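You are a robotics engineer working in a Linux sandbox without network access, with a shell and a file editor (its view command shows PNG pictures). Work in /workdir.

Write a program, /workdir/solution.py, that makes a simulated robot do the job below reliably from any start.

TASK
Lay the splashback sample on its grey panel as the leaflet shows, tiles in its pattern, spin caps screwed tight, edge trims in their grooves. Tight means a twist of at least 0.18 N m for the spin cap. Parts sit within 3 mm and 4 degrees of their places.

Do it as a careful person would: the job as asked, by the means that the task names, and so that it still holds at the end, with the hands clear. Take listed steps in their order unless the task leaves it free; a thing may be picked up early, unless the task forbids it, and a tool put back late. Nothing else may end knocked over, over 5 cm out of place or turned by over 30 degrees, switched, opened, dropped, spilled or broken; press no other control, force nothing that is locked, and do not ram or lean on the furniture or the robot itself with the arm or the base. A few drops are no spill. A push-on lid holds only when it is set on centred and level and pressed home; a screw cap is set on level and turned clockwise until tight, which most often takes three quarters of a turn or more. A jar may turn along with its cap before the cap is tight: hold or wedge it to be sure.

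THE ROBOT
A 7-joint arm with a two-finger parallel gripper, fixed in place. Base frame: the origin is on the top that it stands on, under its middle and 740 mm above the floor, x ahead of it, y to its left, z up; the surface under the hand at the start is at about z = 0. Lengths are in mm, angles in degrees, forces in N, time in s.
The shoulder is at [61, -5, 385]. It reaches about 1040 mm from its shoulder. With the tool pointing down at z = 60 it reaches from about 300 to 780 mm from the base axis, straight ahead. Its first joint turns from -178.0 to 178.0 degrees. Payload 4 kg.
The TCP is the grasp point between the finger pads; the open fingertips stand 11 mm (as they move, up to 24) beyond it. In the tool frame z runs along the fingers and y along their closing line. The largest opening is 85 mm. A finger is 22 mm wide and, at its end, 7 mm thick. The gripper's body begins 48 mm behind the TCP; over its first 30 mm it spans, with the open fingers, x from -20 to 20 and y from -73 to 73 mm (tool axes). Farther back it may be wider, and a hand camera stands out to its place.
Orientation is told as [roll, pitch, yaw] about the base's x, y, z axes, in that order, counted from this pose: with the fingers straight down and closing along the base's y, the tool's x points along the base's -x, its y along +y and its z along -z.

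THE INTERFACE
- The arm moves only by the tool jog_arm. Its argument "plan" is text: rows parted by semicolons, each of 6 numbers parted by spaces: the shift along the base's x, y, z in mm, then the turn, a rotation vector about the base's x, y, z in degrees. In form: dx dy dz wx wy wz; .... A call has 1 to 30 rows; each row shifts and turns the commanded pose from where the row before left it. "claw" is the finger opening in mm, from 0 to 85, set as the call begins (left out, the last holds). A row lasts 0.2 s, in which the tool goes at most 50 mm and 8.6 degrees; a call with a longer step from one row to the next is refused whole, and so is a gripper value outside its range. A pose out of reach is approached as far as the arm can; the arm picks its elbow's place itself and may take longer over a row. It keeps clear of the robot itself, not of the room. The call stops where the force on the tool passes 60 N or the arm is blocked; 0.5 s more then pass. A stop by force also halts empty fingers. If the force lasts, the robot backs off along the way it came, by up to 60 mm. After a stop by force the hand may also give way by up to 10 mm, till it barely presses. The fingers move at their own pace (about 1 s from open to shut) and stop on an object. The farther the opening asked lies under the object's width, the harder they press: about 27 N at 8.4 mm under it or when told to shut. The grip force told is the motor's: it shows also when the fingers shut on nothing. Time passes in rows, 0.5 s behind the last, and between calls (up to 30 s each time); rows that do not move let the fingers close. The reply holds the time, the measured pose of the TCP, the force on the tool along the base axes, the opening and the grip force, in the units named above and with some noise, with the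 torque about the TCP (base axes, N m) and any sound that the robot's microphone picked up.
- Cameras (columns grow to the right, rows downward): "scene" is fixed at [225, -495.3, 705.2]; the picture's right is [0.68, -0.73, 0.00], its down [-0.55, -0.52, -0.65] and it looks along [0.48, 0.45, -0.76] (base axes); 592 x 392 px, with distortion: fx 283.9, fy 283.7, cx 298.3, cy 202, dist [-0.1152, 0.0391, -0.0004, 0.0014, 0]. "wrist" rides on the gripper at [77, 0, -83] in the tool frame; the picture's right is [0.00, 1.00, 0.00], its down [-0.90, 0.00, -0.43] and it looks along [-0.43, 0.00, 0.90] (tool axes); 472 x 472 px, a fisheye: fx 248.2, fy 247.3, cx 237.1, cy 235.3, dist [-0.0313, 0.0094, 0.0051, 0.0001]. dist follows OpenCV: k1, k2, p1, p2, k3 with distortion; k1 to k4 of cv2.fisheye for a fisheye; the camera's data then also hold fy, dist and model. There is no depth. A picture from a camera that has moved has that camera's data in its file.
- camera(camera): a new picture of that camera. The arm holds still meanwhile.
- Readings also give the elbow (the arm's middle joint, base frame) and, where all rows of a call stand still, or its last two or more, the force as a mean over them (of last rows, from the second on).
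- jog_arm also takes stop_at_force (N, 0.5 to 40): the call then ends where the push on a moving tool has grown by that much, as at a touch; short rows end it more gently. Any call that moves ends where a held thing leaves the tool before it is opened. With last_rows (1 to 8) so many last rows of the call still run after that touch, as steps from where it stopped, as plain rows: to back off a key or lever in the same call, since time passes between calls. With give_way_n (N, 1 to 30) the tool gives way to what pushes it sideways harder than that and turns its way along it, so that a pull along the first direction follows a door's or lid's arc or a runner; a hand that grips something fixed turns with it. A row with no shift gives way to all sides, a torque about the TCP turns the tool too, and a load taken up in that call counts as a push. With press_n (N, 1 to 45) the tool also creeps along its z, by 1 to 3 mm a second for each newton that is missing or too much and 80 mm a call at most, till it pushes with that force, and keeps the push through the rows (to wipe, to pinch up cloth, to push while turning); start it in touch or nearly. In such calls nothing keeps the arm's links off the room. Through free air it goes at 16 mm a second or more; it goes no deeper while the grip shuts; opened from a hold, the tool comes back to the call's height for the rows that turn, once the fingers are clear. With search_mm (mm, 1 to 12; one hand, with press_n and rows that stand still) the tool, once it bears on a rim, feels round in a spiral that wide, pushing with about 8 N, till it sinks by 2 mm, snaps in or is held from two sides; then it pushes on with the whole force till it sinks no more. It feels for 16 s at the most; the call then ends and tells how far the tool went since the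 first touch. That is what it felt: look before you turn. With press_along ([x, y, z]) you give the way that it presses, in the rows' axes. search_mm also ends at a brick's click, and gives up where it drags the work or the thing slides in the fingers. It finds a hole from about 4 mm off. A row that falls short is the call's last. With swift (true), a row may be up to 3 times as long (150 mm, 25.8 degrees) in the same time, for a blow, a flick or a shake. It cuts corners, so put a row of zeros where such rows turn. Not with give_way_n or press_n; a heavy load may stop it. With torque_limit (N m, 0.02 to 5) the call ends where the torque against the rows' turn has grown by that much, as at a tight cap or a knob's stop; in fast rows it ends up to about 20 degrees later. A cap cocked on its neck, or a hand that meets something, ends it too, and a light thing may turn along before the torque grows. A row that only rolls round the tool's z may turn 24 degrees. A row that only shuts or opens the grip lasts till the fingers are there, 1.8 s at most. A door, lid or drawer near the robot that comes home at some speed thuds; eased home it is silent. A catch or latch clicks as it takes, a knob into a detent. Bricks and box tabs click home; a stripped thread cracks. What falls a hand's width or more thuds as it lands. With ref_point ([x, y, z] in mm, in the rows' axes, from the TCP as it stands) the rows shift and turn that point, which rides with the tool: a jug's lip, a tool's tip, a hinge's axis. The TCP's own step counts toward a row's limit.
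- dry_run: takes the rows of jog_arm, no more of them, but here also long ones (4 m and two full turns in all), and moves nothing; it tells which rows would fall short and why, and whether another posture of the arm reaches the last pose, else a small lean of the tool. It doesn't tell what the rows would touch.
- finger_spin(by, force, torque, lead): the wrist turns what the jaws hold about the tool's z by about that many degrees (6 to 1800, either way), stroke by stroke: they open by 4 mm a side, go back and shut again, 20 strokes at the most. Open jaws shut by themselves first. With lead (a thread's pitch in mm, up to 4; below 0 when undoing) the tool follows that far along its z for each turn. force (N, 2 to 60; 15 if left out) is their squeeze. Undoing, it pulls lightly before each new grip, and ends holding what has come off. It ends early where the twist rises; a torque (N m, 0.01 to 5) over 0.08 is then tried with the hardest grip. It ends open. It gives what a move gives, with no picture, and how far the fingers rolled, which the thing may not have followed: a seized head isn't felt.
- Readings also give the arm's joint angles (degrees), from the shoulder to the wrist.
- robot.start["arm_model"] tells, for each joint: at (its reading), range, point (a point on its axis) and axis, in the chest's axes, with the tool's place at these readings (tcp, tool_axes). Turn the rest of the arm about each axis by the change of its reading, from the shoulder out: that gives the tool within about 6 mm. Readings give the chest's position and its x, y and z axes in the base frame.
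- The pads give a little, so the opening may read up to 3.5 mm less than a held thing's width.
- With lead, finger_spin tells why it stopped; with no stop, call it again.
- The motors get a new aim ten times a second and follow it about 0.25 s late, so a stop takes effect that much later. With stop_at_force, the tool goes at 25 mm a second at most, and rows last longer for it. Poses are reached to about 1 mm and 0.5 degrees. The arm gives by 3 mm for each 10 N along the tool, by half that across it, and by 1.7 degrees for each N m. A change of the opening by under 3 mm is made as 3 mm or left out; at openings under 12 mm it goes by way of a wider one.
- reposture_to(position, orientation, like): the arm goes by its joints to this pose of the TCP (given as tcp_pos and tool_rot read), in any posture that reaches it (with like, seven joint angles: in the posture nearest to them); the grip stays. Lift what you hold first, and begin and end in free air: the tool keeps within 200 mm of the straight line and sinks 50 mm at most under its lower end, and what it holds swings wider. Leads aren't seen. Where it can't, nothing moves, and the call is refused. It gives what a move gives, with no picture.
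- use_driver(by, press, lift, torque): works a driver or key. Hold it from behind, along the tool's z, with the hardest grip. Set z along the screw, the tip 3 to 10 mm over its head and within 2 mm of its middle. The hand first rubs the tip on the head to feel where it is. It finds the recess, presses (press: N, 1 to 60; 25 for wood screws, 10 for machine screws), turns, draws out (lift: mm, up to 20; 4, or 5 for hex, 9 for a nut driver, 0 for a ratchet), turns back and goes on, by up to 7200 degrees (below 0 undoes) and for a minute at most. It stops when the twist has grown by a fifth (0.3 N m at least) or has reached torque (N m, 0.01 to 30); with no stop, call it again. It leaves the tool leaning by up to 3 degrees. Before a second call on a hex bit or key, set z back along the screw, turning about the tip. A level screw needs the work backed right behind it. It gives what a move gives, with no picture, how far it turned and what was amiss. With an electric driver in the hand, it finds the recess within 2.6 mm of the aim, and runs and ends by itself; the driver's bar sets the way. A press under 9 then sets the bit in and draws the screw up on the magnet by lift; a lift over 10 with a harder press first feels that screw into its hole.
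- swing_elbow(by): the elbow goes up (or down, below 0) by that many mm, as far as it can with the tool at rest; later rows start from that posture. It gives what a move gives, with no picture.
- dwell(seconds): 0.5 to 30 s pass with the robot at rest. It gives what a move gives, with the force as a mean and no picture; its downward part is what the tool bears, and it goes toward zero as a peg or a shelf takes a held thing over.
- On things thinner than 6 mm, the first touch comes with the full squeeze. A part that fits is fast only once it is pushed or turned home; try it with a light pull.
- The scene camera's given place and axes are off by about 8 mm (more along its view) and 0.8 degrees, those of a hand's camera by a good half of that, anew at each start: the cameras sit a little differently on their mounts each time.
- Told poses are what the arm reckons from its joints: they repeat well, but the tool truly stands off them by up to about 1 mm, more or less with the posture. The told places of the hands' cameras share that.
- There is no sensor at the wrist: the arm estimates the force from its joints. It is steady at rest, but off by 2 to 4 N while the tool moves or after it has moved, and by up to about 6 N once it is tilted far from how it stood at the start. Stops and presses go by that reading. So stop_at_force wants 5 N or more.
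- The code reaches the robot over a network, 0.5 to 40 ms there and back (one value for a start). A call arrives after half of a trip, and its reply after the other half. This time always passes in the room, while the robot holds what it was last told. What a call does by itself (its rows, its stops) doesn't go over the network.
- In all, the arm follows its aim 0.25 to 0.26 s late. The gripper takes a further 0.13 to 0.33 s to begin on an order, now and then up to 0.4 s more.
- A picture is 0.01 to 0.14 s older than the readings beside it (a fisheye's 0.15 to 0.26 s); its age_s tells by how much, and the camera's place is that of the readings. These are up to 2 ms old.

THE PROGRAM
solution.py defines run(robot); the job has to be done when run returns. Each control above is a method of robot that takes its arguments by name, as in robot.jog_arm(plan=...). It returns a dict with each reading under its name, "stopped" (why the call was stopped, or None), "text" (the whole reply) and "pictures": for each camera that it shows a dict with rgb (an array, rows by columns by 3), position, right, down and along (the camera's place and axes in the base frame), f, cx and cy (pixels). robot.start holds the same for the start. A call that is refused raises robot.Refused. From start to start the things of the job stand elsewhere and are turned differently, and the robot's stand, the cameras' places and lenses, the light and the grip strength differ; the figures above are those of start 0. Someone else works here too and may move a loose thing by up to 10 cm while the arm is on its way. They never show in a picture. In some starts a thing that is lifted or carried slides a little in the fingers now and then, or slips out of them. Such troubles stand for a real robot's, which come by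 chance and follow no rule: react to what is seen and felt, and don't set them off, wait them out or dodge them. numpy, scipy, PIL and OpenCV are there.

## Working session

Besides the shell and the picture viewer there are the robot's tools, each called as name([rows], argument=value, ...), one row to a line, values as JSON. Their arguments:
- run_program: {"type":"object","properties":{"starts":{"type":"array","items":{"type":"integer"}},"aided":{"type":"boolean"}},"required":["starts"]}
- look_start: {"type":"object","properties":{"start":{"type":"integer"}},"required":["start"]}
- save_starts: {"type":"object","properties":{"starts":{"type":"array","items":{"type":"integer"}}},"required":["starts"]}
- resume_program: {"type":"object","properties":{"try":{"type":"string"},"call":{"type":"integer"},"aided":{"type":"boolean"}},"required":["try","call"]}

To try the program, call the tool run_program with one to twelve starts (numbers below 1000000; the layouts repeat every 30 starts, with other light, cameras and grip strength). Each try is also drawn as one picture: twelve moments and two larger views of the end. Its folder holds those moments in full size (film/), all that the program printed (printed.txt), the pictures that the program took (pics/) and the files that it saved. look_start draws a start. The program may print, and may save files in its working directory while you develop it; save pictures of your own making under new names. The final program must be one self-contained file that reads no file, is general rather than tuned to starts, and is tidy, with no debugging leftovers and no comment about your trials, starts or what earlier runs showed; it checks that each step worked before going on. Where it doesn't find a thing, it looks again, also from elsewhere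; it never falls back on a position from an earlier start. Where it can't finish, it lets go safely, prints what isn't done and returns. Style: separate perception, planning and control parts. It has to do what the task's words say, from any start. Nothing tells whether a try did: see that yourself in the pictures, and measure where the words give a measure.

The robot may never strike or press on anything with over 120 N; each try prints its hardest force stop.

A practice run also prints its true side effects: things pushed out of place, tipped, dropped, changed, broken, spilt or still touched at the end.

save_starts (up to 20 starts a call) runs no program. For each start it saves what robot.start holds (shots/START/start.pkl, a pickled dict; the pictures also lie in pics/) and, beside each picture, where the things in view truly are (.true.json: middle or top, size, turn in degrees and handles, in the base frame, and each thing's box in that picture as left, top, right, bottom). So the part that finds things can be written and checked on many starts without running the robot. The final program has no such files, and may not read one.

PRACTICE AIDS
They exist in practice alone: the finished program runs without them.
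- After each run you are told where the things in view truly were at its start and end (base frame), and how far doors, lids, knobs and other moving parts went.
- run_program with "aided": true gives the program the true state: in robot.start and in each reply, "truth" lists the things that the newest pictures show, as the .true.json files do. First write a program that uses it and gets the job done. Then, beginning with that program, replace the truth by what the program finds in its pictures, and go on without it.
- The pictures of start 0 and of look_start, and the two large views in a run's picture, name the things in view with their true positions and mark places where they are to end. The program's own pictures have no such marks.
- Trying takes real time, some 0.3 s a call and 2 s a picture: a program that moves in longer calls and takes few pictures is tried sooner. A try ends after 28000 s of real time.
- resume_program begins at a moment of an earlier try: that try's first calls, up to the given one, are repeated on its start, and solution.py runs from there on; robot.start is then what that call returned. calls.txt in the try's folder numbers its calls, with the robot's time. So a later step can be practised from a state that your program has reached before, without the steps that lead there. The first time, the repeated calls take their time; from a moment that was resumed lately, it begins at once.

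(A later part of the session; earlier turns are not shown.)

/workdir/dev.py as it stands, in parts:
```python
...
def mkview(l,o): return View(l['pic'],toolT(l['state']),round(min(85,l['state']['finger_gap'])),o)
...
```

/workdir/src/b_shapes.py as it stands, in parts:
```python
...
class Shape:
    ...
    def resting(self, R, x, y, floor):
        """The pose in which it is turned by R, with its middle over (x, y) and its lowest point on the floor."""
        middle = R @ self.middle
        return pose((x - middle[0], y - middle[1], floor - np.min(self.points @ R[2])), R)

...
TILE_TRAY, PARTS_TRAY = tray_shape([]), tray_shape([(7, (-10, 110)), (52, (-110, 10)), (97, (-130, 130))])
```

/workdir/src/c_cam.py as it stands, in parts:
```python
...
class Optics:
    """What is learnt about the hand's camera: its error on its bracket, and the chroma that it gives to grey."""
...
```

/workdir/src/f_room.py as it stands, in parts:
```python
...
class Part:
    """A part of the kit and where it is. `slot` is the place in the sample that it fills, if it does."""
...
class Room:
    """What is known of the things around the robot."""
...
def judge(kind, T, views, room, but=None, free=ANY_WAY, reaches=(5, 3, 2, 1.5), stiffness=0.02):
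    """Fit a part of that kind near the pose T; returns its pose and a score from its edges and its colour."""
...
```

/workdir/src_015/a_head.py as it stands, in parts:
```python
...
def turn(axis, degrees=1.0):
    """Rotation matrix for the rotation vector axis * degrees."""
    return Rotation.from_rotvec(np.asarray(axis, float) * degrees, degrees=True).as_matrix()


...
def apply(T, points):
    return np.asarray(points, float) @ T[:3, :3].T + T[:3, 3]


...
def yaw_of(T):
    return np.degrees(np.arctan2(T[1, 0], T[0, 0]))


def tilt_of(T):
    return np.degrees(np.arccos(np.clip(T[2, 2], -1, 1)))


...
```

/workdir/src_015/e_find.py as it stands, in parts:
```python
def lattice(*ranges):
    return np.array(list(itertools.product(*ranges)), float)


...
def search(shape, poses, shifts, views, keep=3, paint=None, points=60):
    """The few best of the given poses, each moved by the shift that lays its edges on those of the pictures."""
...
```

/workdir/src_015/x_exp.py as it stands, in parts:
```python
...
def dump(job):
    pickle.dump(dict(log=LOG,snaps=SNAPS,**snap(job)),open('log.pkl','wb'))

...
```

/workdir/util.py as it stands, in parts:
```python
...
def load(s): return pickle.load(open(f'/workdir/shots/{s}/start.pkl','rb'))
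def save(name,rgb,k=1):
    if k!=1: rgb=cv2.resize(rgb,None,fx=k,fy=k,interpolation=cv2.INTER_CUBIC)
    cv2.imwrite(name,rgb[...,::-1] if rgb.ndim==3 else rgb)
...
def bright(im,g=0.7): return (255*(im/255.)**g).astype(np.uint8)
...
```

run_program(starts=[121,125,129,132,140,141,144,145,146,147,148,120], aided=true)

```text
start 121: the program ran to its end; ended at 241 s after 92 calls; force stops 0; side effects: none; picture: runs/017_start121/film.png
truly, at the start (base frame, mm): cement backer panel middle [259.0, 126.0, 12.0], turned -90.0 degrees; green splashback tile middle [208.0, 592.0, 11.0], turned 76.0 degrees; cream splashback tile middle [212.0, 445.0, 14.0], turned 0.0 degrees; blue splashback tile middle [212.0, 362.0, 14.0], turned 0.0 degrees; cream splashback tile middle [325.0, 445.0, 14.0], turned 0.0 degrees; blue splashback tile middle [325.0, 362.0, 14.0], turned 0.0 degrees; green splashback tile middle [325.0, 528.0, 14.0], turned 0.0 degrees; blue splashback tile middle [438.0, 362.0, 14.0], turned 0.0 degrees; green splashback tile middle [444.0, 548.0, 14.0], turned 114.0 degrees; cream splashback tile middle [438.0, 445.0, 14.0], turned 0.0 degrees; spacer post middle [43.0, -148.0, 22.0], turned -1.0 degrees; spacer post middle [345.0, -141.0, 31.0], turned -98.0 degrees; spacer post middle [496.0, -159.0, 31.0], turned -98.0 degrees; spacer post middle [451.0, -184.0, 31.0], turned -87.0 degrees; short edge trim middle [220.0, -246.0, 21.0], turned -7.0 degrees; short edge trim middle [483.0, -251.0, 15.0], turned -171.0 degrees
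truly, at the end (base frame, mm): cement backer panel middle [259.0, 126.0, 12.0], turned -90.0 degrees; blue splashback tile middle [212.0, 362.0, 14.0], turned 0.0 degrees; cream splashback tile middle [325.0, 445.0, 14.0], turned 0.0 degrees; blue splashback tile middle [325.0, 362.0, 14.0], turned 0.0 degrees; green splashback tile middle [325.0, 528.0, 14.0], turned 0.0 degrees; blue splashback tile middle [438.0, 362.0, 14.0], turned 0.0 degrees; green splashback tile middle [444.0, 548.0, 14.0], turned 114.0 degrees; cream splashback tile middle [438.0, 445.0, 14.0], turned 0.0 degrees; spacer post middle [43.0, -148.0, 22.0], turned -1.0 degrees; spacer post middle [345.0, -141.0, 31.0], turned -98.0 degrees; spacer post middle [496.0, -159.0, 31.0], turned -98.0 degrees; spacer post middle [451.0, -184.0, 31.0], turned -87.0 degrees; short edge trim middle [220.0, -246.0, 21.0], turned -7.0 degrees; short edge trim middle [483.0, -251.0, 15.0], turned -171.0 degrees; long edge trim middle [453.0, -360.0, 6.0], turned 4.0 degrees; spin cap middle [222.0, -125.0, 21.0], turned 14.0 degrees

start 125: the program ran to its end; ended at 215 s after 91 calls; force stops 0; side effects: none; picture: runs/017_start125/film.png
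truly, at the start (base frame, mm): cement backer panel middle [368.0, 175.0, 12.0], turned -89.0 degrees; green splashback tile middle [110.0, 576.0, 5.0], turned -59.0 degrees; cream splashback tile middle [271.0, 497.0, 14.0], turned 1.0 degrees; blue splashback tile middle [272.0, 414.0, 14.0], turned 1.0 degrees; cream splashback tile middle [384.0, 498.0, 14.0], turned 1.0 degrees; blue splashback tile middle [385.0, 415.0, 14.0], turned 1.0 degrees; green splashback tile middle [316.0, 591.0, 14.0], turned -78.0 degrees; blue splashback tile middle [498.0, 417.0, 14.0], turned 1.0 degrees; green splashback tile middle [496.0, 583.0, 14.0], turned 1.0 degrees; cream splashback tile middle [497.0, 500.0, 14.0], turned 1.0 degrees; spacer post middle [191.0, 35.0, 22.0], turned -104.0 degrees; spacer post middle [404.0, -219.0, 31.0], turned -149.0 degrees; spacer post middle [353.0, -128.0, 31.0], turned -145.0 degrees; spacer post middle [364.0, -61.0, 31.0], turned -140.0 degrees; short edge trim middle [539.0, -150.0, 12.0], turned 89.0 degrees; short edge trim middle [411.0, -175.0, 23.0], turned 1.0 degrees
truly, at the end (base frame, mm): cement backer panel middle [368.0, 175.0, 12.0], turned -89.0 degrees; green splashback tile middle [110.0, 576.0, 5.0], turned -59.0 degrees; cream splashback tile middle [271.0, 497.0, 14.0], turned 1.0 degrees; blue splashback tile middle [272.0, 414.0, 14.0], turned 1.0 degrees; cream splashback tile middle [384.0, 498.0, 14.0], turned 1.0 degrees; blue splashback tile middle [385.0, 415.0, 14.0], turned 1.0 degrees; green splashback tile middle [316.0, 591.0, 14.0], turned -78.0 degrees; blue splashback tile middle [498.0, 417.0, 14.0], turned 1.0 degrees; green splashback tile middle [496.0, 583.0, 14.0], turned 1.0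 degrees; cream splashback tile middle [497.0, 500.0, 14.0], turned 1.0 degrees; spacer post middle [191.0, 35.0, 22.0], turned -104.0 degrees; spacer post middle [404.0, -219.0, 31.0], turned -149.0 degrees; spacer post middle [353.0, -128.0, 31.0], turned -145.0 degrees; spacer post middle [364.0, -61.0, 31.0], turned -140.0 degrees; short edge trim middle [539.0, -150.0, 12.0], turned 89.0 degrees; short edge trim middle [411.0, -175.0, 23.0], turned 1.0 degrees

start 129: the program ran to its end; ended at 231 s after 89 calls; force stops 0; side effects: none; picture: runs/017_start129/film.png
truly, at the start (base frame, mm): cement backer panel middle [376.0, 40.0, 12.0], turned -34.0 degrees; green splashback tile middle [-26.0, 334.0, 10.0], turned -54.0 degrees; cream splashback tile middle [118.0, 252.0, 14.0], turned 45.0 degrees; blue splashback tile middle [177.0, 194.0, 14.0], turned 45.0 degrees; cream splashback tile middle [198.0, 332.0, 14.0], turned 45.0 degrees; blue splashback tile middle [257.0, 274.0, 14.0], turned 45.0 degrees; green splashback tile middle [99.0, 380.0, 14.0], turned -165.0 degrees; blue splashback tile middle [337.0, 353.0, 14.0], turned 45.0 degrees; green splashback tile middle [201.0, 486.0, 14.0], turned -49.0 degrees; cream splashback tile middle [278.0, 412.0, 14.0], turned 45.0 degrees; spacer post middle [540.0, -170.0, 31.0], turned 12.0 degrees; spacer post middle [671.0, -87.0, 31.0], turned -127.0 degrees; spacer post middle [620.0, -188.0, 31.0], turned 35.0 degrees; short edge trim middle [666.0, -207.0, 23.0], turned 45.0 degrees; short edge trim middle [704.0, -103.0, 23.0], turned 45.0 degrees; long edge trim middle [821.0, -195.0, 12.0], turned 57.0 degrees
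truly, at the end (base frame, mm): cement backer panel middle [376.0, 40.0, 12.0], turned -34.0 degrees; green splashback tile middle [-26.0, 334.0, 10.0], turned -54.0 degrees; cream splashback tile middle [118.0, 252.0, 14.0], turned 45.0 degrees; blue splashback tile middle [177.0, 194.0, 14.0], turned 45.0 degrees; cream splashback tile middle [198.0, 332.0, 14.0], turned 45.0 degrees; blue splashback tile middle [257.0, 274.0, 14.0], turned 45.0 degrees; green splashback tile middle [99.0, 380.0, 14.0], turned -165.0 degrees; blue splashback tile middle [337.0, 353.0, 14.0], turned 45.0 degrees; green splashback tile middle [201.0, 486.0, 14.0], turned -49.0 degrees; cream splashback tile middle [278.0, 412.0, 14.0], turned 45.0 degrees; spacer post middle [540.0, -170.0, 31.0], turned 12.0 degrees; spacer post middle [671.0, -87.0, 31.0], turned -127.0 degrees; spacer post middle [620.0, -188.0, 31.0], turned 35.0 degrees; spacer post middle [735.0, 60.0, 25.0], turned -122.0 degrees; short edge trim middle [666.0, -207.0, 23.0], turned 45.0 degrees; short edge trim middle [704.0, -103.0, 23.0], turned 45.0 degrees

start 132: the program ran to its end; ended at 225 s after 89 calls; force stops 0; side effects: none; picture: runs/017_start132/film.png
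truly, at the start (base frame, mm): cement backer panel middle [314.0, 72.0, 12.0], turned -92.0 degrees; green splashback tile middle [250.0, 560.0, 10.0], turned 125.0 degrees; cream splashback tile middle [257.0, 399.0, 14.0], turned 2.0 degrees; blue splashback tile middle [259.0, 316.0, 14.0], turned 2.0 degrees; cream splashback tile middle [370.0, 403.0, 14.0], turned 2.0 degrees; blue splashback tile middle [372.0, 320.0, 14.0], turned 2.0 degrees; green splashback tile middle [367.0, 486.0, 14.0], turned 2.0 degrees; blue splashback tile middle [485.0, 323.0, 14.0], turned 2.0 degrees; green splashback tile middle [493.0, 513.0, 14.0], turned -158.0 degrees; cream splashback tile middle [483.0, 406.0, 14.0], turned 2.0 degrees; spacer post middle [263.0, -232.0, 31.0], turned -90.0 degrees; spacer post middle [476.0, -187.0, 31.0], turned -63.0 degrees; spacer post middle [394.0, -127.0, 21.0], turned 0.0 degrees; spacer post middle [487.0, -331.0, 31.0], turned 161.0 degrees; short edge trim middle [333.0, -324.0, 23.0], turned 0.0 degrees; short edge trim middle [577.0, -278.0, 6.0], turned -93.0 degrees
truly, at the end (base frame, mm): cement backer panel middle [314.0, 72.0, 12.0], turned -92.0 degrees; green splashback tile middle [250.0, 560.0, 10.0], turned 125.0 degrees; cream splashback tile middle [257.0, 399.0, 14.0], turned 2.0 degrees; blue splashback tile middle [259.0, 316.0, 14.0], turned 2.0 degrees; spacer post middle [263.0, -232.0, 31.0], turned -90.0 degrees; spacer post middle [476.0, -187.0, 31.0], turned -63.0 degrees; spacer post middle [394.0, -127.0, 21.0], turned 0.0 degrees; spacer post middle [487.0, -331.0, 31.0], turned 161.0 degrees; short edge trim middle [333.0, -324.0, 23.0], turned 0.0 degrees; short edge trim middle [577.0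, -278.0, 6.0], turned -93.0 degrees; long edge trim middle [384.0, -369.0, 23.0], turned 0.0 degrees; spin cap middle [217.0, -213.0, 21.0], turned -49.0 degrees; spin cap middle [373.0, -205.0, 21.0], turned 123.0 degrees; spin cap middle [287.0, -179.0, 21.0], turned -167.0 degrees; spin cap middle [310.0, -288.0, 21.0], turned -85.0 degrees; trim board middle [383.0, -271.0, 8.0], turned -90.0 degrees

start 140: the program ran to its end; ended at 235 s after 89 calls; force stops 0; side effects: none; picture: runs/017_start140/film.png
truly, at the start (base frame, mm): cement backer panel middle [335.0, 165.0, 12.0], turned -90.0 degrees; green splashback tile middle [213.0, 577.0, 14.0], turned 10.0 degrees; cream splashback tile middle [271.0, 509.0, 14.0], turned 5.0 degrees; blue splashback tile middle [227.0, 420.0, 14.0], turned 5.0 degrees; cream splashback tile middle [384.0, 518.0, 14.0], turned 5.0 degrees; blue splashback tile middle [391.0, 435.0, 14.0], turned 5.0 degrees; green splashback tile middle [377.0, 601.0, 14.0], turned 5.0 degrees; blue splashback tile middle [503.0, 445.0, 14.0], turned 5.0 degrees; green splashback tile middle [490.0, 610.0, 14.0], turned 5.0 degrees; cream splashback tile middle [496.0, 527.0, 14.0], turned 5.0 degrees; spacer post middle [165.0, -74.0, 10.0], turned 105.0 degrees; spacer post middle [305.0, -132.0, 31.0], turned -171.0 degrees; spacer post middle [384.0, -129.0, 31.0], turned -72.0 degrees; spacer post middle [402.0, -65.0, 31.0], turned 117.0 degrees; short edge trim middle [252.0, -187.0, 15.0], turned -7.0 degrees; short edge trim middle [425.0, -171.0, 23.0], turned 0.0 degrees
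truly, at the end (base frame, mm): cement backer panel middle [335.0, 165.0, 12.0], turned -90.0 degrees; green splashback tile middle [213.0, 577.0, 14.0], turned 10.0 degrees; cream splashback tile middle [271.0, 509.0, 14.0], turned 5.0 degrees; blue splashback tile middle [227.0, 420.0, 14.0], turned 5.0 degrees; cream splashback tile middle [384.0, 518.0, 14.0], turned 5.0 degrees; blue splashback tile middle [391.0, 435.0, 14.0], turned 5.0 degrees; green splashback tile middle [377.0, 601.0, 14.0], turned 5.0 degrees; blue splashback tile middle [503.0, 445.0, 14.0], turned 5.0 degrees; green splashback tile middle [490.0, 610.0, 14.0], turned 5.0 degrees; cream splashback tile middle [496.0, 527.0, 14.0], turned 5.0 degrees; spacer post middle [165.0, -74.0, 10.0], turned 105.0 degrees; spacer post middle [305.0, -132.0, 31.0], turned -171.0 degrees; spacer post middle [384.0, -129.0, 31.0], turned -72.0 degrees; spacer post middle [402.0, -65.0, 31.0], turned 117.0 degrees; short edge trim middle [252.0, -187.0, 15.0], turned -7.0 degrees; short edge trim middle [425.0, -171.0, 23.0], turned 0.0 degrees

start 141: the program ran to its end; ended at 233 s after 89 calls; force stops 0; side effects: none; picture: runs/017_start141/film.png
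truly, at the start (base frame, mm): cement backer panel middle [308.0, 176.0, 12.0], turned -85.0 degrees; green splashback tile middle [262.0, 578.0, 14.0], turned 0.0 degrees; cream splashback tile middle [262.0, 495.0, 14.0], turned 0.0 degrees; blue splashback tile middle [262.0, 412.0, 14.0], turned 0.0 degrees; cream splashback tile middle [375.0, 495.0, 14.0], turned 0.0 degrees; blue splashback tile middle [375.0, 412.0, 14.0], turned 0.0 degrees; green splashback tile middle [390.0, 617.0, 13.0], turned 141.0 degrees; blue splashback tile middle [488.0, 412.0, 14.0], turned 0.0 degrees; green splashback tile middle [554.0, 595.0, 11.0], turned -83.0 degrees; cream splashback tile middle [488.0, 495.0, 14.0], turned 0.0 degrees; spacer post middle [250.0, -76.0, 31.0], turned 46.0 degrees; spacer post middle [384.0, -98.0, 31.0], turned 10.0 degrees; spacer post middle [376.0, -17.0, 10.0], turned -53.0 degrees; spacer post middle [586.0, -104.0, 10.0], turned 34.0 degrees; short edge trim middle [443.0, -236.0, 15.0], turned 4.0 degrees; short edge trim middle [425.0, -171.0, 23.0], turned 0.0 degrees
truly, at the end (base frame, mm): cement backer panel middle [308.0, 176.0, 12.0], turned -85.0 degrees; green splashback tile middle [262.0, 578.0, 14.0], turned 0.0 degrees; cream splashback tile middle [262.0, 495.0, 14.0], turned 0.0 degrees; blue splashback tile middle [262.0, 412.0, 14.0], turned 0.0 degrees; cream splashback tile middle [375.0, 495.0, 14.0], turned 0.0 degrees; blue splashback tile middle [375.0, 412.0, 14.0], turned 0.0 degrees; green splashback tile middle [390.0, 617.0, 13.0], turned 141.0 degrees; blue splashback tile middle [488.0, 412.0, 14.0], turned 0.0 degrees; green splashback tile middle [554.0, 595.0, 11.0], turned -83.0 degrees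; cream splashback tile middle [488.0, 495.0, 14.0], turned 0.0 degrees; spacer post middle [250.0, -76.0, 31.0], turned 46.0 degrees; spacer post middle [384.0, -98.0, 31.0], turned 10.0 degrees; spacer post middle [376.0, -17.0, 10.0], turned -53.0 degrees; spacer post middle [586.0, -104.0, 10.0], turned 34.0 degrees; short edge trim middle [443.0, -236.0, 15.0], turned 4.0 degrees; short edge trim middle [425.0, -171.0, 23.0], turned 0.0 degrees

start 144: the program ran to its end; ended at 241 s after 88 calls; force stops 0; side effects: none; picture: runs/017_start144/film.png
truly, at the start (base frame, mm): cement backer panel middle [383.0, 64.0, 12.0], turned -49.0 degrees; green splashback tile middle [17.0, 255.0, 12.0], turned -140.0 degrees; cream splashback tile middle [-8.0, 361.0, 5.0], turned -141.0 degrees; blue splashback tile middle [177.0, 194.0, 14.0], turned 45.0 degrees; cream splashback tile middle [183.0, 333.0, 14.0], turned -129.0 degrees; blue splashback tile middle [257.0, 274.0, 14.0], turned 45.0 degrees; green splashback tile middle [139.0, 391.0, 14.0], turned 45.0 degrees; blue splashback tile middle [337.0, 353.0, 14.0], turned 45.0 degrees; green splashback tile middle [245.0, 516.0, 14.0], turned 47.0 degrees; cream splashback tile middle [278.0, 412.0, 14.0], turned 45.0 degrees; spacer post middle [572.0, -193.0, 31.0], turned -51.0 degrees; spacer post middle [634.0, -142.0, 31.0], turned -51.0 degrees; spacer post middle [635.0, -207.0, 31.0], turned 80.0 degrees; spacer post middle [724.0, -36.0, 31.0], turned 173.0 degrees; short edge trim middle [741.0, -140.0, 15.0], turned 39.0 degrees; short edge trim middle [733.0, -120.0, 23.0], turned 39.0 degrees
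truly, at the end (base frame, mm): cement backer panel middle [383.0, 64.0, 12.0], turned -49.0 degrees; green splashback tile middle [17.0, 255.0, 12.0], turned -140.0 degrees; cream splashback tile middle [-8.0, 361.0, 5.0], turned -141.0 degrees; blue splashback tile middle [177.0, 194.0, 14.0], turned 45.0 degrees; cream splashback tile middle [183.0, 333.0, 14.0], turned -129.0 degrees; blue splashback tile middle [257.0, 274.0, 14.0], turned 45.0 degrees; green splashback tile middle [139.0, 391.0, 14.0], turned 45.0 degrees; blue splashback tile middle [337.0, 353.0, 14.0], turned 45.0 degrees; green splashback tile middle [245.0, 516.0, 14.0], turned 47.0 degrees; cream splashback tile middle [278.0, 412.0, 14.0], turned 45.0 degrees; spacer post middle [572.0, -193.0, 31.0], turned -51.0 degrees; spacer post middle [634.0, -142.0, 31.0], turned -51.0 degrees; spacer post middle [635.0, -207.0, 31.0], turned 80.0 degrees; spacer post middle [724.0, -36.0, 31.0], turned 173.0 degrees; short edge trim middle [741.0, -140.0, 15.0], turned 39.0 degrees; short edge trim middle [733.0, -120.0, 23.0], turned 39.0 degrees

start 145: the program ran to its end; ended at 221 s after 92 calls; force stops 0; side effects: none; picture: runs/017_start145/film.png
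truly, at the start (base frame, mm): cement backer panel middle [295.0, 175.0, 12.0], turned -93.0 degrees; green splashback tile middle [72.0, 490.0, 5.0], turned -95.0 degrees; cream splashback tile middle [212.0, 495.0, 14.0], turned 0.0 degrees; blue splashback tile middle [212.0, 412.0, 14.0], turned 0.0 degrees; cream splashback tile middle [325.0, 495.0, 14.0], turned 0.0 degrees; blue splashback tile middle [325.0, 412.0, 14.0], turned 0.0 degrees; green splashback tile middle [325.0, 578.0, 14.0], turned 0.0 degrees; blue splashback tile middle [438.0, 412.0, 14.0], turned 0.0 degrees; green splashback tile middle [448.0, 623.0, 12.0], turned 64.0 degrees; cream splashback tile middle [438.0, 495.0, 14.0], turned 0.0 degrees; spacer post middle [205.0, -125.0, 31.0], turned -90.0 degrees; spacer post middle [416.0, -52.0, 31.0], turned -169.0 degrees; spacer post middle [433.0, -114.0, 31.0], turned 174.0 degrees; spacer post middle [537.0, -198.0, 10.0], turned -156.0 degrees; short edge trim middle [211.0, -178.0, 15.0], turned -16.0 degrees; short edge trim middle [375.0, -171.0, 23.0], turned 0.0 degrees
truly, at the end (base frame, mm): cement backer panel middle [295.0, 175.0, 12.0], turned -93.0 degrees; green splashback tile middle [72.0, 490.0, 5.0], turned -95.0 degrees; cream splashback tile middle [212.0, 495.0, 14.0], turned 0.0 degrees; blue splashback tile middle [212.0, 412.0, 14.0], turned 0.0 degrees; cream splashback tile middle [325.0, 495.0, 14.0], turned 0.0 degrees; blue splashback tile middle [325.0, 412.0, 14.0], turned 0.0 degrees; green splashback tile middle [325.0, 578.0, 14.0], turned 0.0 degrees; spacer post middle [205.0, -125.0, 31.0], turned -90.0 degrees; spacer post middle [416.0, -52.0, 31.0], turned -169.0 degrees; spacer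 post middle [433.0, -114.0, 31.0], turned 174.0 degrees; spacer post middle [537.0, -198.0, 10.0], turned -156.0 degrees; short edge trim middle [211.0, -178.0, 15.0], turned -16.0 degrees; short edge trim middle [375.0, -171.0, 23.0], turned 0.0 degrees; long edge trim middle [352.0, -307.0, 6.0], turned -2.0 degrees; spin cap middle [148.0, -51.0, 17.0], turned 174.0 degrees; spin cap middle [268.0, -38.0, 17.0], turned 103.0 degrees

start 146: the program ran to its end; ended at 231 s after 88 calls; force stops 0; side effects: none; picture: runs/017_start146/film.png
truly, at the start (base frame, mm): cement backer panel middle [360.0, 43.0, 12.0], turned -43.0 degrees; green splashback tile middle [28.0, 298.0, 14.0], turned 120.0 degrees; cream splashback tile middle [118.0, 252.0, 14.0], turned 45.0 degrees; blue splashback tile middle [177.0, 194.0, 14.0], turned 45.0 degrees; cream splashback tile middle [198.0, 332.0, 14.0], turned 45.0 degrees; blue splashback tile middle [262.0, 291.0, 14.0], turned -119.0 degrees; green splashback tile middle [93.0, 392.0, 14.0], turned -96.0 degrees; blue splashback tile middle [373.0, 398.0, 14.0], turned 52.0 degrees; green splashback tile middle [173.0, 474.0, 14.0], turned -32.0 degrees; cream splashback tile middle [278.0, 412.0, 14.0], turned 45.0 degrees; spacer post middle [564.0, -198.0, 31.0], turned -49.0 degrees; spacer post middle [600.0, -5.0, 10.0], turned 51.0 degrees; spacer post middle [762.0, 8.0, 31.0], turned 58.0 degrees; spacer post middle [823.0, -98.0, 31.0], turned -18.0 degrees; short edge trim middle [677.0, -223.0, 23.0], turned 41.0 degrees; short edge trim middle [723.0, -123.0, 23.0], turned 41.0 degrees
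truly, at the end (base frame, mm): cement backer panel middle [360.0, 43.0, 12.0], turned -43.0 degrees; green splashback tile middle [28.0, 298.0, 14.0], turned 120.0 degrees; cream splashback tile middle [118.0, 252.0, 14.0], turned 45.0 degrees; blue splashback tile middle [177.0, 194.0, 14.0], turned 45.0 degrees; cream splashback tile middle [198.0, 332.0, 14.0], turned 45.0 degrees; blue splashback tile middle [262.0, 291.0, 14.0], turned -119.0 degrees; green splashback tile middle [93.0, 392.0, 14.0], turned -96.0 degrees; blue splashback tile middle [373.0, 398.0, 14.0], turned 52.0 degrees; green splashback tile middle [173.0, 474.0, 14.0], turned -32.0 degrees; cream splashback tile middle [278.0, 412.0, 14.0], turned 45.0 degrees; spacer post middle [610.0, -219.0, 31.0], turned -50.0 degrees; spacer post middle [600.0, -5.0, 10.0], turned 51.0 degrees; spacer post middle [762.0, 8.0, 31.0], turned 58.0 degrees; spacer post middle [823.0, -98.0, 31.0], turned -18.0 degrees; short edge trim middle [677.0, -223.0, 23.0], turned 41.0 degrees; short edge trim middle [723.0, -123.0, 23.0], turned 41.0 degrees

start 147: the program ran to its end; ended at 231 s after 90 calls; force stops 0; side effects: none; picture: runs/017_start147/film.png
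truly, at the start (base frame, mm): cement backer panel middle [332.0, 169.0, 12.0], turned -45.0 degrees; green splashback tile middle [-98.0, 405.0, 10.0], turned -9.0 degrees; cream splashback tile middle [47.0, 323.0, 14.0], turned 45.0 degrees; blue splashback tile middle [106.0, 264.0, 14.0], turned 45.0 degrees; cream splashback tile middle [127.0, 403.0, 14.0], turned 45.0 degrees; blue splashback tile middle [186.0, 344.0, 14.0], turned 45.0 degrees; green splashback tile middle [32.0, 442.0, 14.0], turned 102.0 degrees; blue splashback tile middle [266.0, 424.0, 14.0], turned 45.0 degrees; green splashback tile middle [114.0, 570.0, 12.0], turned 149.0 degrees; cream splashback tile middle [207.0, 483.0, 14.0], turned 45.0 degrees; spacer post middle [463.0, -126.0, 31.0], turned -126.0 degrees; spacer post middle [621.0, 80.0, 31.0], turned -86.0 degrees; spacer post middle [733.0, -19.0, 31.0], turned -48.0 degrees; spacer post middle [595.0, -15.0, 31.0], turned 7.0 degrees; short edge trim middle [611.0, -128.0, 23.0], turned 44.0 degrees; short edge trim middle [650.0, -25.0, 23.0], turned 44.0 degrees
truly, at the end (base frame, mm): cement backer panel middle [332.0, 169.0, 12.0], turned -45.0 degrees; green splashback tile middle [-98.0, 405.0, 10.0], turned -9.0 degrees; cream splashback tile middle [47.0, 323.0, 14.0], turned 45.0 degrees; blue splashback tile middle [106.0, 264.0, 14.0], turned 45.0 degrees; cream splashback tile middle [127.0, 403.0, 14.0], turned 45.0 degrees; blue splashback tile middle [186.0, 344.0, 14.0], turned 45.0 degrees; green splashback tile middle [32.0, 442.0, 14.0], turned 102.0 degrees; blue splashback tile middle [266.0, 424.0, 14.0], turned 45.0 degrees; green splashback tile middle [114.0, 570.0, 12.0], turned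 149.0 degrees; cream splashback tile middle [207.0, 483.0, 14.0], turned 45.0 degrees; spacer post middle [463.0, -126.0, 31.0], turned -126.0 degrees; spacer post middle [621.0, 80.0, 31.0], turned -86.0 degrees; spacer post middle [733.0, -19.0, 31.0], turned -48.0 degrees; spacer post middle [595.0, -15.0, 31.0], turned 7.0 degrees; short edge trim middle [611.0, -128.0, 23.0], turned 44.0 degrees; short edge trim middle [650.0, -25.0, 23.0], turned 44.0 degrees

start 148: the program ran to its end; ended at 245 s after 89 calls; force stops 0; side effects: none; picture: runs/017_start148/film.png
truly, at the start (base frame, mm): cement backer panel middle [335.0, 115.0, 12.0], turned -90.0 degrees; green splashback tile middle [185.0, 534.0, 11.0], turned -1.0 degrees; cream splashback tile middle [225.0, 431.0, 14.0], turned 178.0 degrees; blue splashback tile middle [249.0, 339.0, 14.0], turned 10.0 degrees; cream splashback tile middle [375.0, 445.0, 14.0], turned 0.0 degrees; blue splashback tile middle [375.0, 362.0, 14.0], turned 0.0 degrees; green splashback tile middle [328.0, 571.0, 13.0], turned 105.0 degrees; blue splashback tile middle [488.0, 362.0, 14.0], turned 0.0 degrees; green splashback tile middle [490.0, 564.0, 13.0], turned 134.0 degrees; cream splashback tile middle [488.0, 445.0, 14.0], turned 0.0 degrees; spacer post middle [174.0, -36.0, 22.0], turned -12.0 degrees; spacer post middle [324.0, -89.0, 10.0], turned 153.0 degrees; spacer post middle [235.0, -225.0, 31.0], turned -180.0 degrees; spacer post middle [443.0, -116.0, 10.0], turned -24.0 degrees; short edge trim middle [290.0, -292.0, 23.0], turned -13.0 degrees; short edge trim middle [397.0, -269.0, 23.0], turned -13.0 degrees
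truly, at the end (base frame, mm): cement backer panel middle [335.0, 115.0, 12.0], turned -90.0 degrees; green splashback tile middle [185.0, 534.0, 11.0], turned -1.0 degrees; cream splashback tile middle [225.0, 431.0, 14.0], turned 178.0 degrees; blue splashback tile middle [249.0, 339.0, 14.0], turned 10.0 degrees; cream splashback tile middle [375.0, 445.0, 14.0], turned 0.0 degrees; blue splashback tile middle [375.0, 362.0, 14.0], turned 0.0 degrees; green splashback tile middle [328.0, 571.0, 13.0], turned 105.0 degrees; blue splashback tile middle [488.0, 362.0, 14.0], turned 0.0 degrees; green splashback tile middle [490.0, 564.0, 13.0], turned 134.0 degrees; cream splashback tile middle [488.0, 445.0, 14.0], turned 0.0 degrees; spacer post middle [174.0, -36.0, 22.0], turned -12.0 degrees; spacer post middle [324.0, -89.0, 10.0], turned 153.0 degrees; spacer post middle [235.0, -225.0, 31.0], turned -180.0 degrees; spacer post middle [443.0, -116.0, 10.0], turned -24.0 degrees; short edge trim middle [290.0, -292.0, 23.0], turned -13.0 degrees; short edge trim middle [397.0, -269.0, 23.0], turned -13.0 degrees

start 120: the program ran to its end; ended at 221 s after 90 calls; force stops 0; side effects: none; picture: runs/017_start120/film.png
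truly, at the start (base frame, mm): cement backer panel middle [261.0, 118.0, 12.0], turned -80.0 degrees; green splashback tile middle [73.0, 483.0, 5.0], turned 75.0 degrees; cream splashback tile middle [212.0, 445.0, 14.0], turned 0.0 degrees; blue splashback tile middle [212.0, 362.0, 14.0], turned 0.0 degrees; cream splashback tile middle [325.0, 445.0, 14.0], turned 0.0 degrees; blue splashback tile middle [325.0, 362.0, 14.0], turned 0.0 degrees; green splashback tile middle [325.0, 528.0, 14.0], turned 0.0 degrees; blue splashback tile middle [438.0, 362.0, 14.0], turned 0.0 degrees; green splashback tile middle [471.0, 527.0, 14.0], turned 14.0 degrees; cream splashback tile middle [438.0, 445.0, 14.0], turned 0.0 degrees; spacer post middle [209.0, -146.0, 31.0], turned -27.0 degrees; spacer post middle [423.0, -279.0, 31.0], turned -51.0 degrees; spacer post middle [313.0, -143.0, 31.0], turned -145.0 degrees; spacer post middle [509.0, -226.0, 27.0], turned 49.0 degrees; short edge trim middle [280.0, -287.0, 23.0], turned 0.0 degrees; short edge trim middle [423.0, -165.0, 22.0], turned 89.0 degrees
truly, at the end (base frame, mm): cement backer panel middle [261.0, 118.0, 12.0], turned -80.0 degrees; green splashback tile middle [73.0, 483.0, 5.0], turned 75.0 degrees; green splashback tile middle [471.0, 527.0, 14.0], turned 14.0 degrees; spacer post middle [209.0, -146.0, 31.0], turned -27.0 degrees; spacer post middle [423.0, -279.0, 31.0], turned -51.0 degrees; spacer post middle [313.0, -143.0, 31.0], turned -145.0 degrees; spacer post middle [509.0, -226.0, 27.0], turned 49.0 degrees; short edge trim middle [280.0, -287.0, 23.0], turned 0.0 degrees; short edge trim middle [423.0, -165.0, 22.0], turned 89.0 degrees; long edge trim middle [330.0,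 -333.0, 23.0], turned 0.0 degrees; spin cap middle [49.0, -173.0, 12.0], turned -177.0 degrees; spin cap middle [364.0, -141.0, 21.0], turned -8.0 degrees; spin cap middle [236.0, -249.0, 21.0], turned -44.0 degrees; spin cap middle [462.0, -150.0, 21.0], turned -17.0 degrees; trim board middle [330.0, -236.0, 8.0], turned -90.0 degrees
```

```bash
cd /workdir; cat > mktrims.py <<'E'
# collect trim cases into trims.pkl (pictures + room snapshot)
from dev import *
import os
C=pickle.load(open('trims.pkl','rb')) if os.path.exists('trims.pkl') else {}
for f in sorted(glob.glob('runs/%s_start*/log.pkl'%sys.argv[1])):
    s=int(f.split('start')[1].split('/')[0]); R=pickle.load(open(f,'rb')); S=R['snaps']['survey']
    logs=[dict(l,pic={k:(np.uint8(v) if k=='rgb' else v) for k,v in l['pic'].items()}) for l in R['log'] if l['tag']=='survey' or l['tag'].startswith('trim')]
    C[s]=dict(log=logs,snaps={'survey':S})
pickle.dump(C,open('trims.pkl','wb')); print(sorted(C))
E
python3 mktrims.py 017; ls -la trims.pkl; for s in 120 121 125 129 132 140 141 144 145 146 147 148; do echo == $s; grep "^# \(short\|long\|missing\|no view\)" runs/017_start$s/trace.txt; done
```

```text
[120, 121, 125, 129, 132, 140, 141, 144, 145, 146, 147, 148]
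-rw-r--r-- 1 agent agent 169463190 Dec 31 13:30 trims.pkl
== 120
# short trim [ 423.32 -164.46   21.5 ] 0.00 0.75 T[423.0, -165.0, 22.0] y89 t1
# long trim [ 329.86 -333.07   22.5 ] 0.00 0.81 None
# short trim [ 280.11 -286.9    22.5 ] 0.00 0.76 T[280.0, -287.0, 23.0] y0 t0
# missing {}
== 121
# long trim [ 452.74 -359.89    6.  ] 90.00 0.70 None
# short trim [ 482.63 -251.24   15.  ] 90.00 0.68 T[483.0, -251.0, 15.0] y-171 t90
# short trim [ 219.44 -245.26   21.5 ] 0.00 0.73 T[220.0, -246.0, 21.0] y-7 t0
# missing {}
== 125
# short trim [ 538.94 -148.49   12.5 ] 0.00 0.69 T[539.0, -150.0, 12.0] y89 t0
# long trim [ 364.66 -268.36   21.5 ] 0.00 0.66 None
# short trim [ 411.31 -174.97   22.5 ] 0.00 0.60 T[411.0, -175.0, 23.0] y1 t0
# missing {}
== 129
# long trim [ 833.15 -191.22   21.3 ] 74.27 0.65 None
# short trim [ 706.04 -104.33   22.31] 6.06 0.78 T[704.0, -103.0, 23.0] y45 t0
# short trim [ 666.99 -206.77   22.5 ] 0.00 0.76 T[666.0, -207.0, 23.0] y45 t0
# missing {}
== 132
# long trim [ 384.66 -370.38   22.5 ] 0.00 0.82 None
# short trim [ 578.6  -278.09    6.  ] 90.00 0.66 T[577.0, -278.0, 6.0] y-93 t90
# short trim [ 334.45 -324.36   22.5 ] 0.00 0.75 T[333.0, -324.0, 23.0] y0 t0
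# missing {}
== 140
# long trim [ 399.03 -311.46    6.  ] 90.00 0.65 None
# short trim [ 252.37 -186.28   14.99] 84.80 0.63 T[252.0, -187.0, 15.0] y-7 t90
# short trim [ 424.83 -171.2    22.5 ] 0.00 0.76 T[425.0, -171.0, 23.0] y0 t0
# missing {}
== 141
# short trim [ 444.66 -236.7    15.  ] 90.00 0.69 T[443.0, -236.0, 15.0] y4 t90
# long trim [ 376.59 -263.78   22.5 ] 0.00 0.74 None
# short trim [ 426.23 -171.65   22.5 ] 0.00 0.76 T[425.0, -171.0, 23.0] y0 t0
# missing {}
== 144
# long trim [ 759.13 -216.87   10.35] 42.55 0.59 None
# short trim [ 734.1  -119.24   22.5 ] 0.00 0.69 T[733.0, -120.0, 23.0] y39 t0
# short trim [ 741.5  -138.36   15.  ] 90.00 0.69 T[741.0, -140.0, 15.0] y39 t90
# missing {}
== 145
# long trim [ 350.48 -307.93    6.  ] 90.00 0.71 None
# short trim [ 210.26 -177.51   15.  ] 90.00 0.73 T[211.0, -178.0, 15.0] y-16 t90
# short trim [ 374.05 -171.19   22.5 ] 0.00 0.79 T[375.0, -171.0, 23.0] y0 t0
# missing {}
== 146
# long trim [ 564.07 -312.08    6.  ] 90.00 0.72 None
# short trim [ 723.03 -122.77   22.5 ] 0.00 0.74 T[723.0, -123.0, 23.0] y41 t0
# short trim [ 676.98 -222.73   22.5 ] 0.00 0.71 T[677.0, -223.0, 23.0] y41 t0
# missing {}
== 147
# short trim [650.13 -25.56  22.5 ] 0.00 0.79 T[650.0, -25.0, 23.0] y44 t0
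# short trim [ 610.86 -128.3    22.5 ] 0.00 0.68 T[611.0, -128.0, 23.0] y44 t0
# long trim [ 660.55 -200.92   22.22] 83.58 0.51 None
# missing {}
== 148
# long trim [ 223.09 -324.65   22.5 ] 0.00 0.71 None
# short trim [ 289.39 -292.09   22.5 ] 0.00 0.80 T[290.0, -292.0, 23.0] y-13 t0
# short trim [ 397.02 -269.18   22.5 ] 0.00 0.76 T[397.0, -269.0, 23.0] y-13 t0
# missing {}
```

```bash
cd /workdir; cat > tc.py <<'E'
from dev import *
C=pickle.load(open('/workdir/trims.pkl','rb'))
def case(s):
    S=C[s]['snaps']['survey']; r=Room(); r.panel,r.leaflet,r.unexplored=S['panel'],S['leaflet'],0.0; r.trays=list(zip((TILE_TRAY,PARTS_TRAY),S['trays']))
    o=Optics(); o.mount,o.grey=S['mount'],S['grey']
    r.parts=[Part(k,T,sc) for k,T,sc,sl in S['parts']]
    def views(tag): return [mkview(l,o) for l in C[s]['log'] if l['tag']==tag]
    return r,views
E
cat > a1.py <<'E'
from tc import *
rows=[]
for s,kind in ((129,'long trim'),(144,'long trim'),(147,'long trim')):
    r,views=case(s); n=[i for i,p in enumerate(r.parts) if p.kind==kind][0]
    rows.append(np.hstack([bright(v.rgb.astype(np.uint8),0.8)[:400] for v in views('trim%d'%n)]))
save('v/a.png',np.vstack(rows))
E
python3 a1.py && echo ok
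```

```text
ok
```

View /workdir/v/a.png

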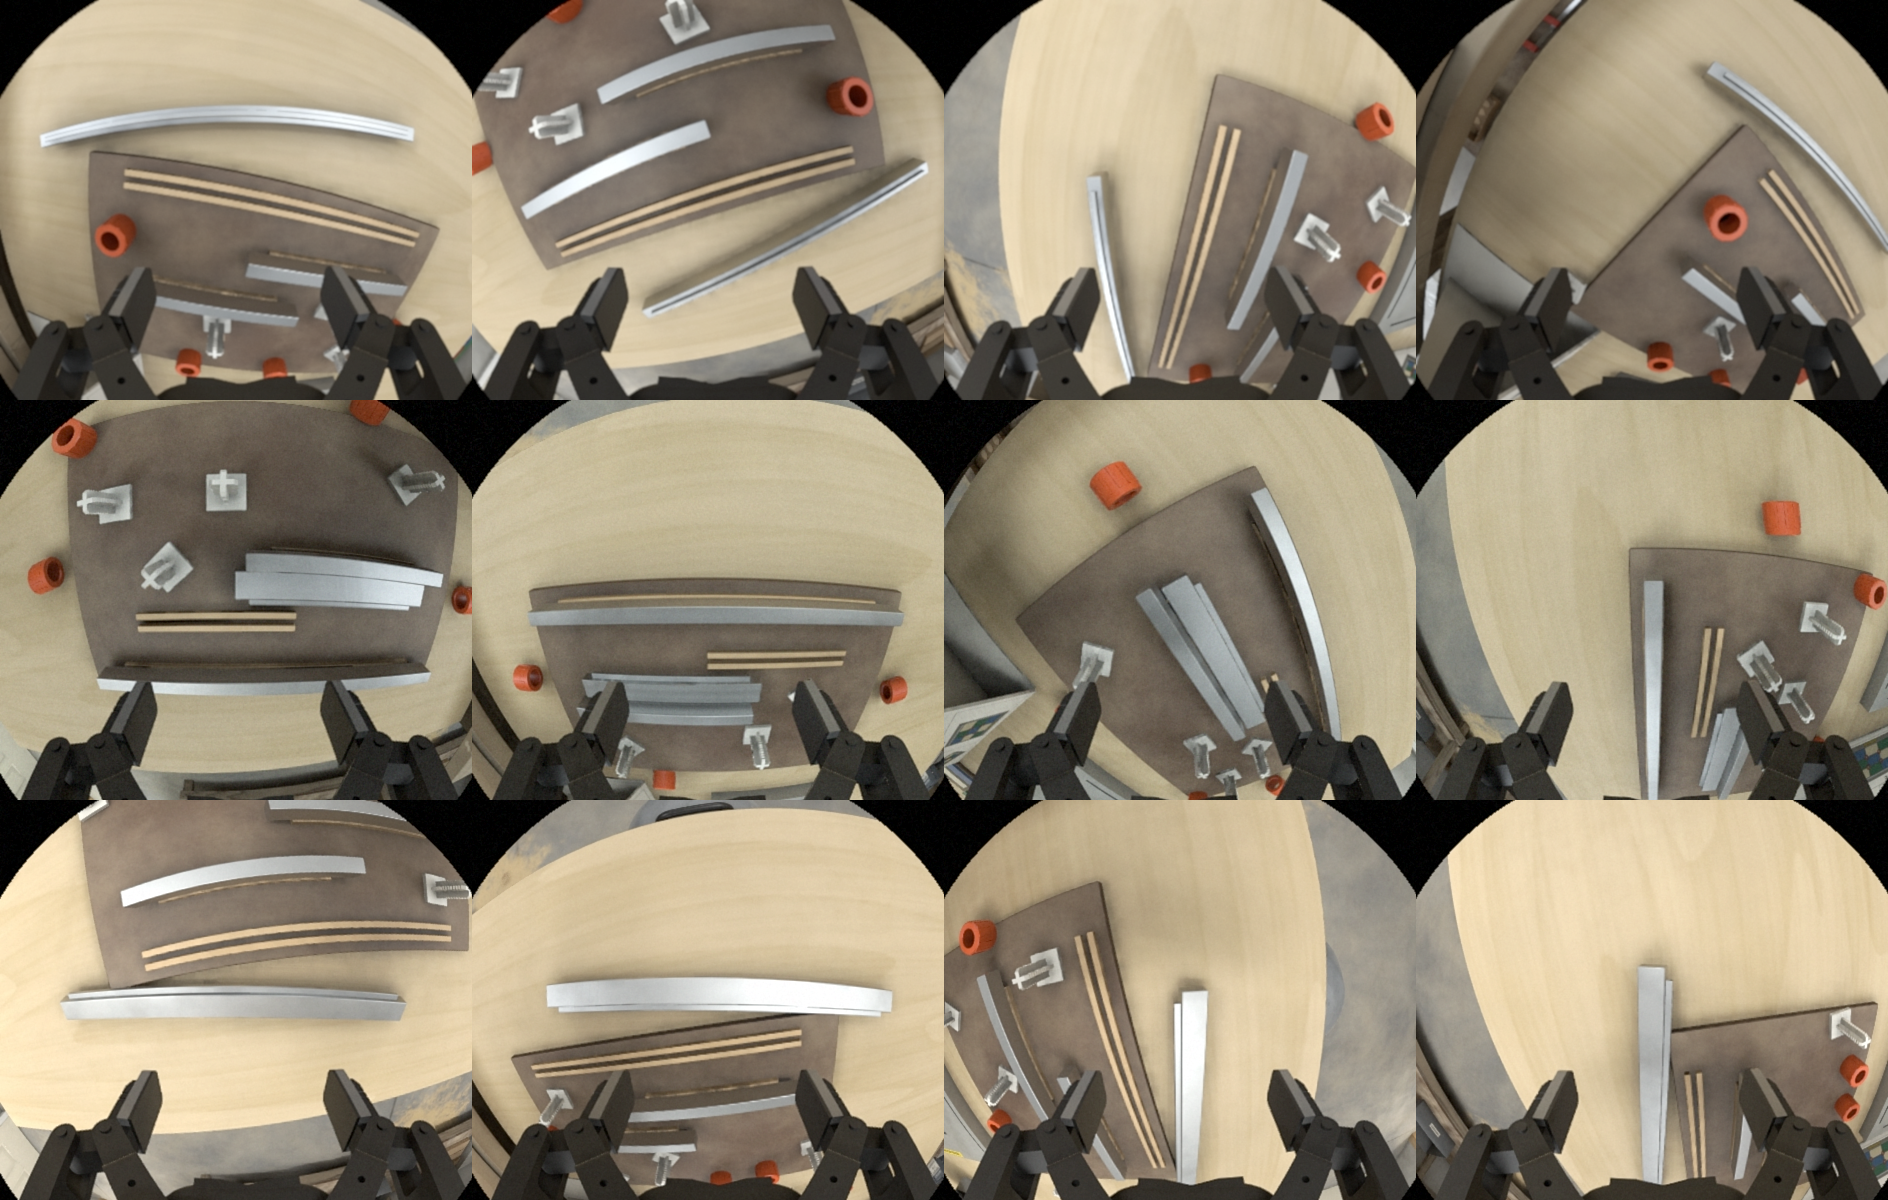

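```bash
cd /workdir; cat > a1.py <<'E'
from tc import *
def hyp(p,V,r):
    sh=p.shape; h=yaw_of(p.T); m=p.middle
    shifts=lattice([0],np.arange(-18,19,1.5),np.arange(0,27,3))@turn(Z,h).T
    out=[]
    for roll in (0,180,90,-90,45,-45,135,-135):
        poses=[sh.resting(turn(Z,h+d)@turn(X,roll),*m[:2],0) for d in (-1.4,-0.7,0,0.7,1.4)]
        g=search(sh,poses,shifts,V,1,'grey')
        T,sc=max((judge(p.kind,T,V,r,p) for T in g),key=lambda x:x[1])
        out.append((sc,roll,T))
    return out
for s in sorted(C):
    r,views=case(s)
    for n,p in enumerate(r.parts):
        if not p.shape.ends: continue
        V=views('trim%d'%n); line='%d %s '%(s,p.kind[0])
        for name,W in (('side',V[:2]),('all',V)):
            t=time.time(); o=hyp(p,W,r); o.sort(key=lambda x:-x[0])
            line+=' | '+name+' '+' '.join('%.2f t%d z%.0f,'%(sc,tilt_of(T),apply(T,p.shape.middle)[2]) for sc,roll,T in o[:3])
        print(line,'%.1fs'%(time.time()-t),flush=True)
E
python3 a1.py
```

```text
120 s  | side 0.41 t179 z28, 0.40 t142 z26, 0.38 t0 z23, | all 0.63 t0 z23, 0.41 t179 z28, 0.35 t36 z22, 0.7s
120 l  | side 0.47 t179 z29, 0.35 t0 z24, 0.34 t46 z40, | all 0.65 t0 z23, 0.48 t36 z21, 0.43 t91 z15, 0.8s
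120 s  | side 0.47 t179 z29, 0.39 t52 z23, 0.34 t0 z24, | all 0.63 t0 z23, 0.41 t179 z28, 0.37 t34 z22, 0.6s
121 l  | side 0.61 t85 z9, 0.48 t59 z9, 0.43 t3 z15, | all 0.59 t85 z8, 0.41 t1 z18, 0.40 t45 z13, 0.8s
121 s  | side 0.55 t85 z18, 0.49 t51 z10, 0.49 t45 z9, | all 0.52 t85 z18, 0.46 t107 z12, 0.42 t60 z11, 0.7s
121 s  | side 0.40 t179 z28, 0.35 t51 z23, 0.31 t49 z35, | all 0.54 t0 z23, 0.39 t33 z21, 0.39 t34 z21, 0.6s
125 s  | side 0.53 t179 z19, 0.41 t51 z14, 0.33 t134 z18, | all 0.57 t0 z14, 0.41 t179 z19, 0.34 t38 z12, 0.6s
125 l  | side 0.44 t179 z30, 0.41 t50 z24, 0.37 t132 z27, | all 0.50 t0 z24, 0.35 t39 z23, 0.34 t179 z30, 0.9s
125 s  | side 0.44 t179 z29, 0.42 t51 z24, 0.40 t52 z23, | all 0.52 t0 z24, 0.35 t79 z28, 0.35 t37 z22, 0.7s
129 l  | side 0.65 t178 z12, 0.54 t8 z28, 0.46 t72 z22, | all 0.58 t178 z12, 0.55 t50 z8, 0.52 t4 z25, 0.8s
129 s  | side 0.61 t0 z23, 0.45 t179 z28, 0.38 t49 z23, | all 0.61 t0 z23, 0.40 t33 z22, 0.40 t179 z28, 0.7s
129 s  | side 0.59 t0 z23, 0.41 t178 z28, 0.37 t136 z26, | all 0.61 t1 z23, 0.41 t35 z21, 0.40 t179 z28, 0.7s
132 l  | side 0.61 t0 z23, 0.46 t179 z28, 0.33 t50 z23, | all 0.67 t0 z23, 0.49 t36 z21, 0.43 t37 z21, 0.9s
132 s  | side 0.58 t86 z7, 0.42 t41 z16, 0.36 t44 z12, | all 0.62 t86 z7, 0.37 t43 z12, 0.32 t1 z16, 0.6s
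132 s  | side 0.57 t0 z23, 0.49 t179 z28, 0.35 t51 z23, | all 0.67 t0 z23, 0.44 t179 z28, 0.42 t36 z21, 0.7s
140 l  | side 0.62 t85 z8, 0.49 t55 z14, 0.38 t43 z17, | all 0.57 t85 z8, 0.35 t53 z14, 0.34 t55 z14, 0.8s
140 s  | side 0.58 t86 z16, 0.47 t46 z8, 0.43 t50 z13, | all 0.57 t85 z16, 0.45 t46 z8, 0.40 t0 z13, 0.7s
140 s  | side 0.43 t52 z23, 0.42 t179 z29, 0.39 t135 z26, | all 0.57 t1 z24, 0.38 t36 z22, 0.38 t34 z22, 0.7s
141 s  | side 0.58 t86 z16, 0.55 t45 z8, 0.49 t84 z16, | all 0.55 t87 z16, 0.45 t101 z14, 0.41 t45 z8, 0.6s
141 l  | side 0.50 t57 z8, 0.46 t179 z28, 0.37 t0 z23, | all 0.58 t0 z23, 0.38 t179 z28, 0.33 t98 z14, 0.8s
141 s  | side 0.44 t179 z29, 0.43 t52 z24, 0.38 t53 z23, | all 0.55 t0 z23, 0.37 t179 z28, 0.35 t38 z22, 0.7s
144 l  | side 0.53 t175 z28, 0.41 t103 z29, 0.37 t134 z29, | all 0.49 t1 z23, 0.46 t39 z22, 0.43 t179 z28, 0.9s
144 s  | side 0.68 t0 z23, 0.51 t179 z28, 0.40 t50 z32, | all 0.59 t1 z23, 0.41 t178 z28, 0.41 t44 z23, 0.8s
144 s  | side 0.46 t88 z15, 0.42 t92 z15, 0.37 t1 z24, | all 0.50 t86 z16, 0.44 t101 z15, 0.44 t87 z17, 0.7s
145 l  | side 0.59 t86 z6, 0.48 t54 z15, 0.45 t97 z5, | all 0.59 t85 z6, 0.51 t61 z12, 0.38 t97 z5, 0.9s
145 s  | side 0.63 t92 z16, 0.57 t47 z11, 0.48 t84 z20, | all 0.59 t93 z16, 0.48 t60 z11, 0.47 t45 z10, 0.7s
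145 s  | side 0.44 t178 z29, 0.41 t51 z24, 0.41 t52 z24, | all 0.57 t1 z24, 0.42 t34 z22, 0.41 t36 z22, 0.7s
146 l  | side 0.59 t87 z6, 0.38 t1 z18, 0.37 t44 z13, | all 0.60 t86 z8, 0.34 t45 z18, 0.32 t56 z14, 0.8s
146 s  | side 0.45 t179 z30, 0.42 t136 z27, 0.37 t52 z24, | all 0.50 t1 z24, 0.37 t38 z23, 0.34 t179 z29, 0.7s
146 s  | side 0.44 t179 z29, 0.41 t136 z26, 0.37 t52 z24, | all 0.53 t1 z24, 0.38 t179 z29, 0.38 t38 z22, 0.6s
147 s  | side 0.44 t0 z24, 0.40 t179 z29, 0.38 t137 z27, | all 0.55 t1 z24, 0.37 t38 z22, 0.36 t179 z29, 0.7s
147 s  | side 0.49 t1 z23, 0.47 t178 z29, 0.40 t51 z24, | all 0.60 t1 z23, 0.40 t178 z29, 0.36 t38 z23, 0.7s
147 l  | side 0.48 t92 z11, 0.39 t88 z13, 0.39 t2 z12, | all 0.46 t111 z11, 0.44 t92 z10, 0.42 t58 z11, 0.8s
148 l  | side 0.52 t0 z24, 0.46 t179 z30, 0.39 t136 z27, | all 0.62 t0 z24, 0.41 t179 z30, 0.35 t45 z36, 0.8s
148 s  | side 0.60 t0 z24, 0.42 t179 z29, 0.42 t48 z36, | all 0.59 t0 z23, 0.39 t179 z29, 0.37 t36 z22, 0.6s
148 s  | side 0.58 t0 z24, 0.43 t179 z29, 0.41 t135 z26, | all 0.55 t1 z23, 0.38 t179 z29, 0.37 t35 z22, 0.7s
```

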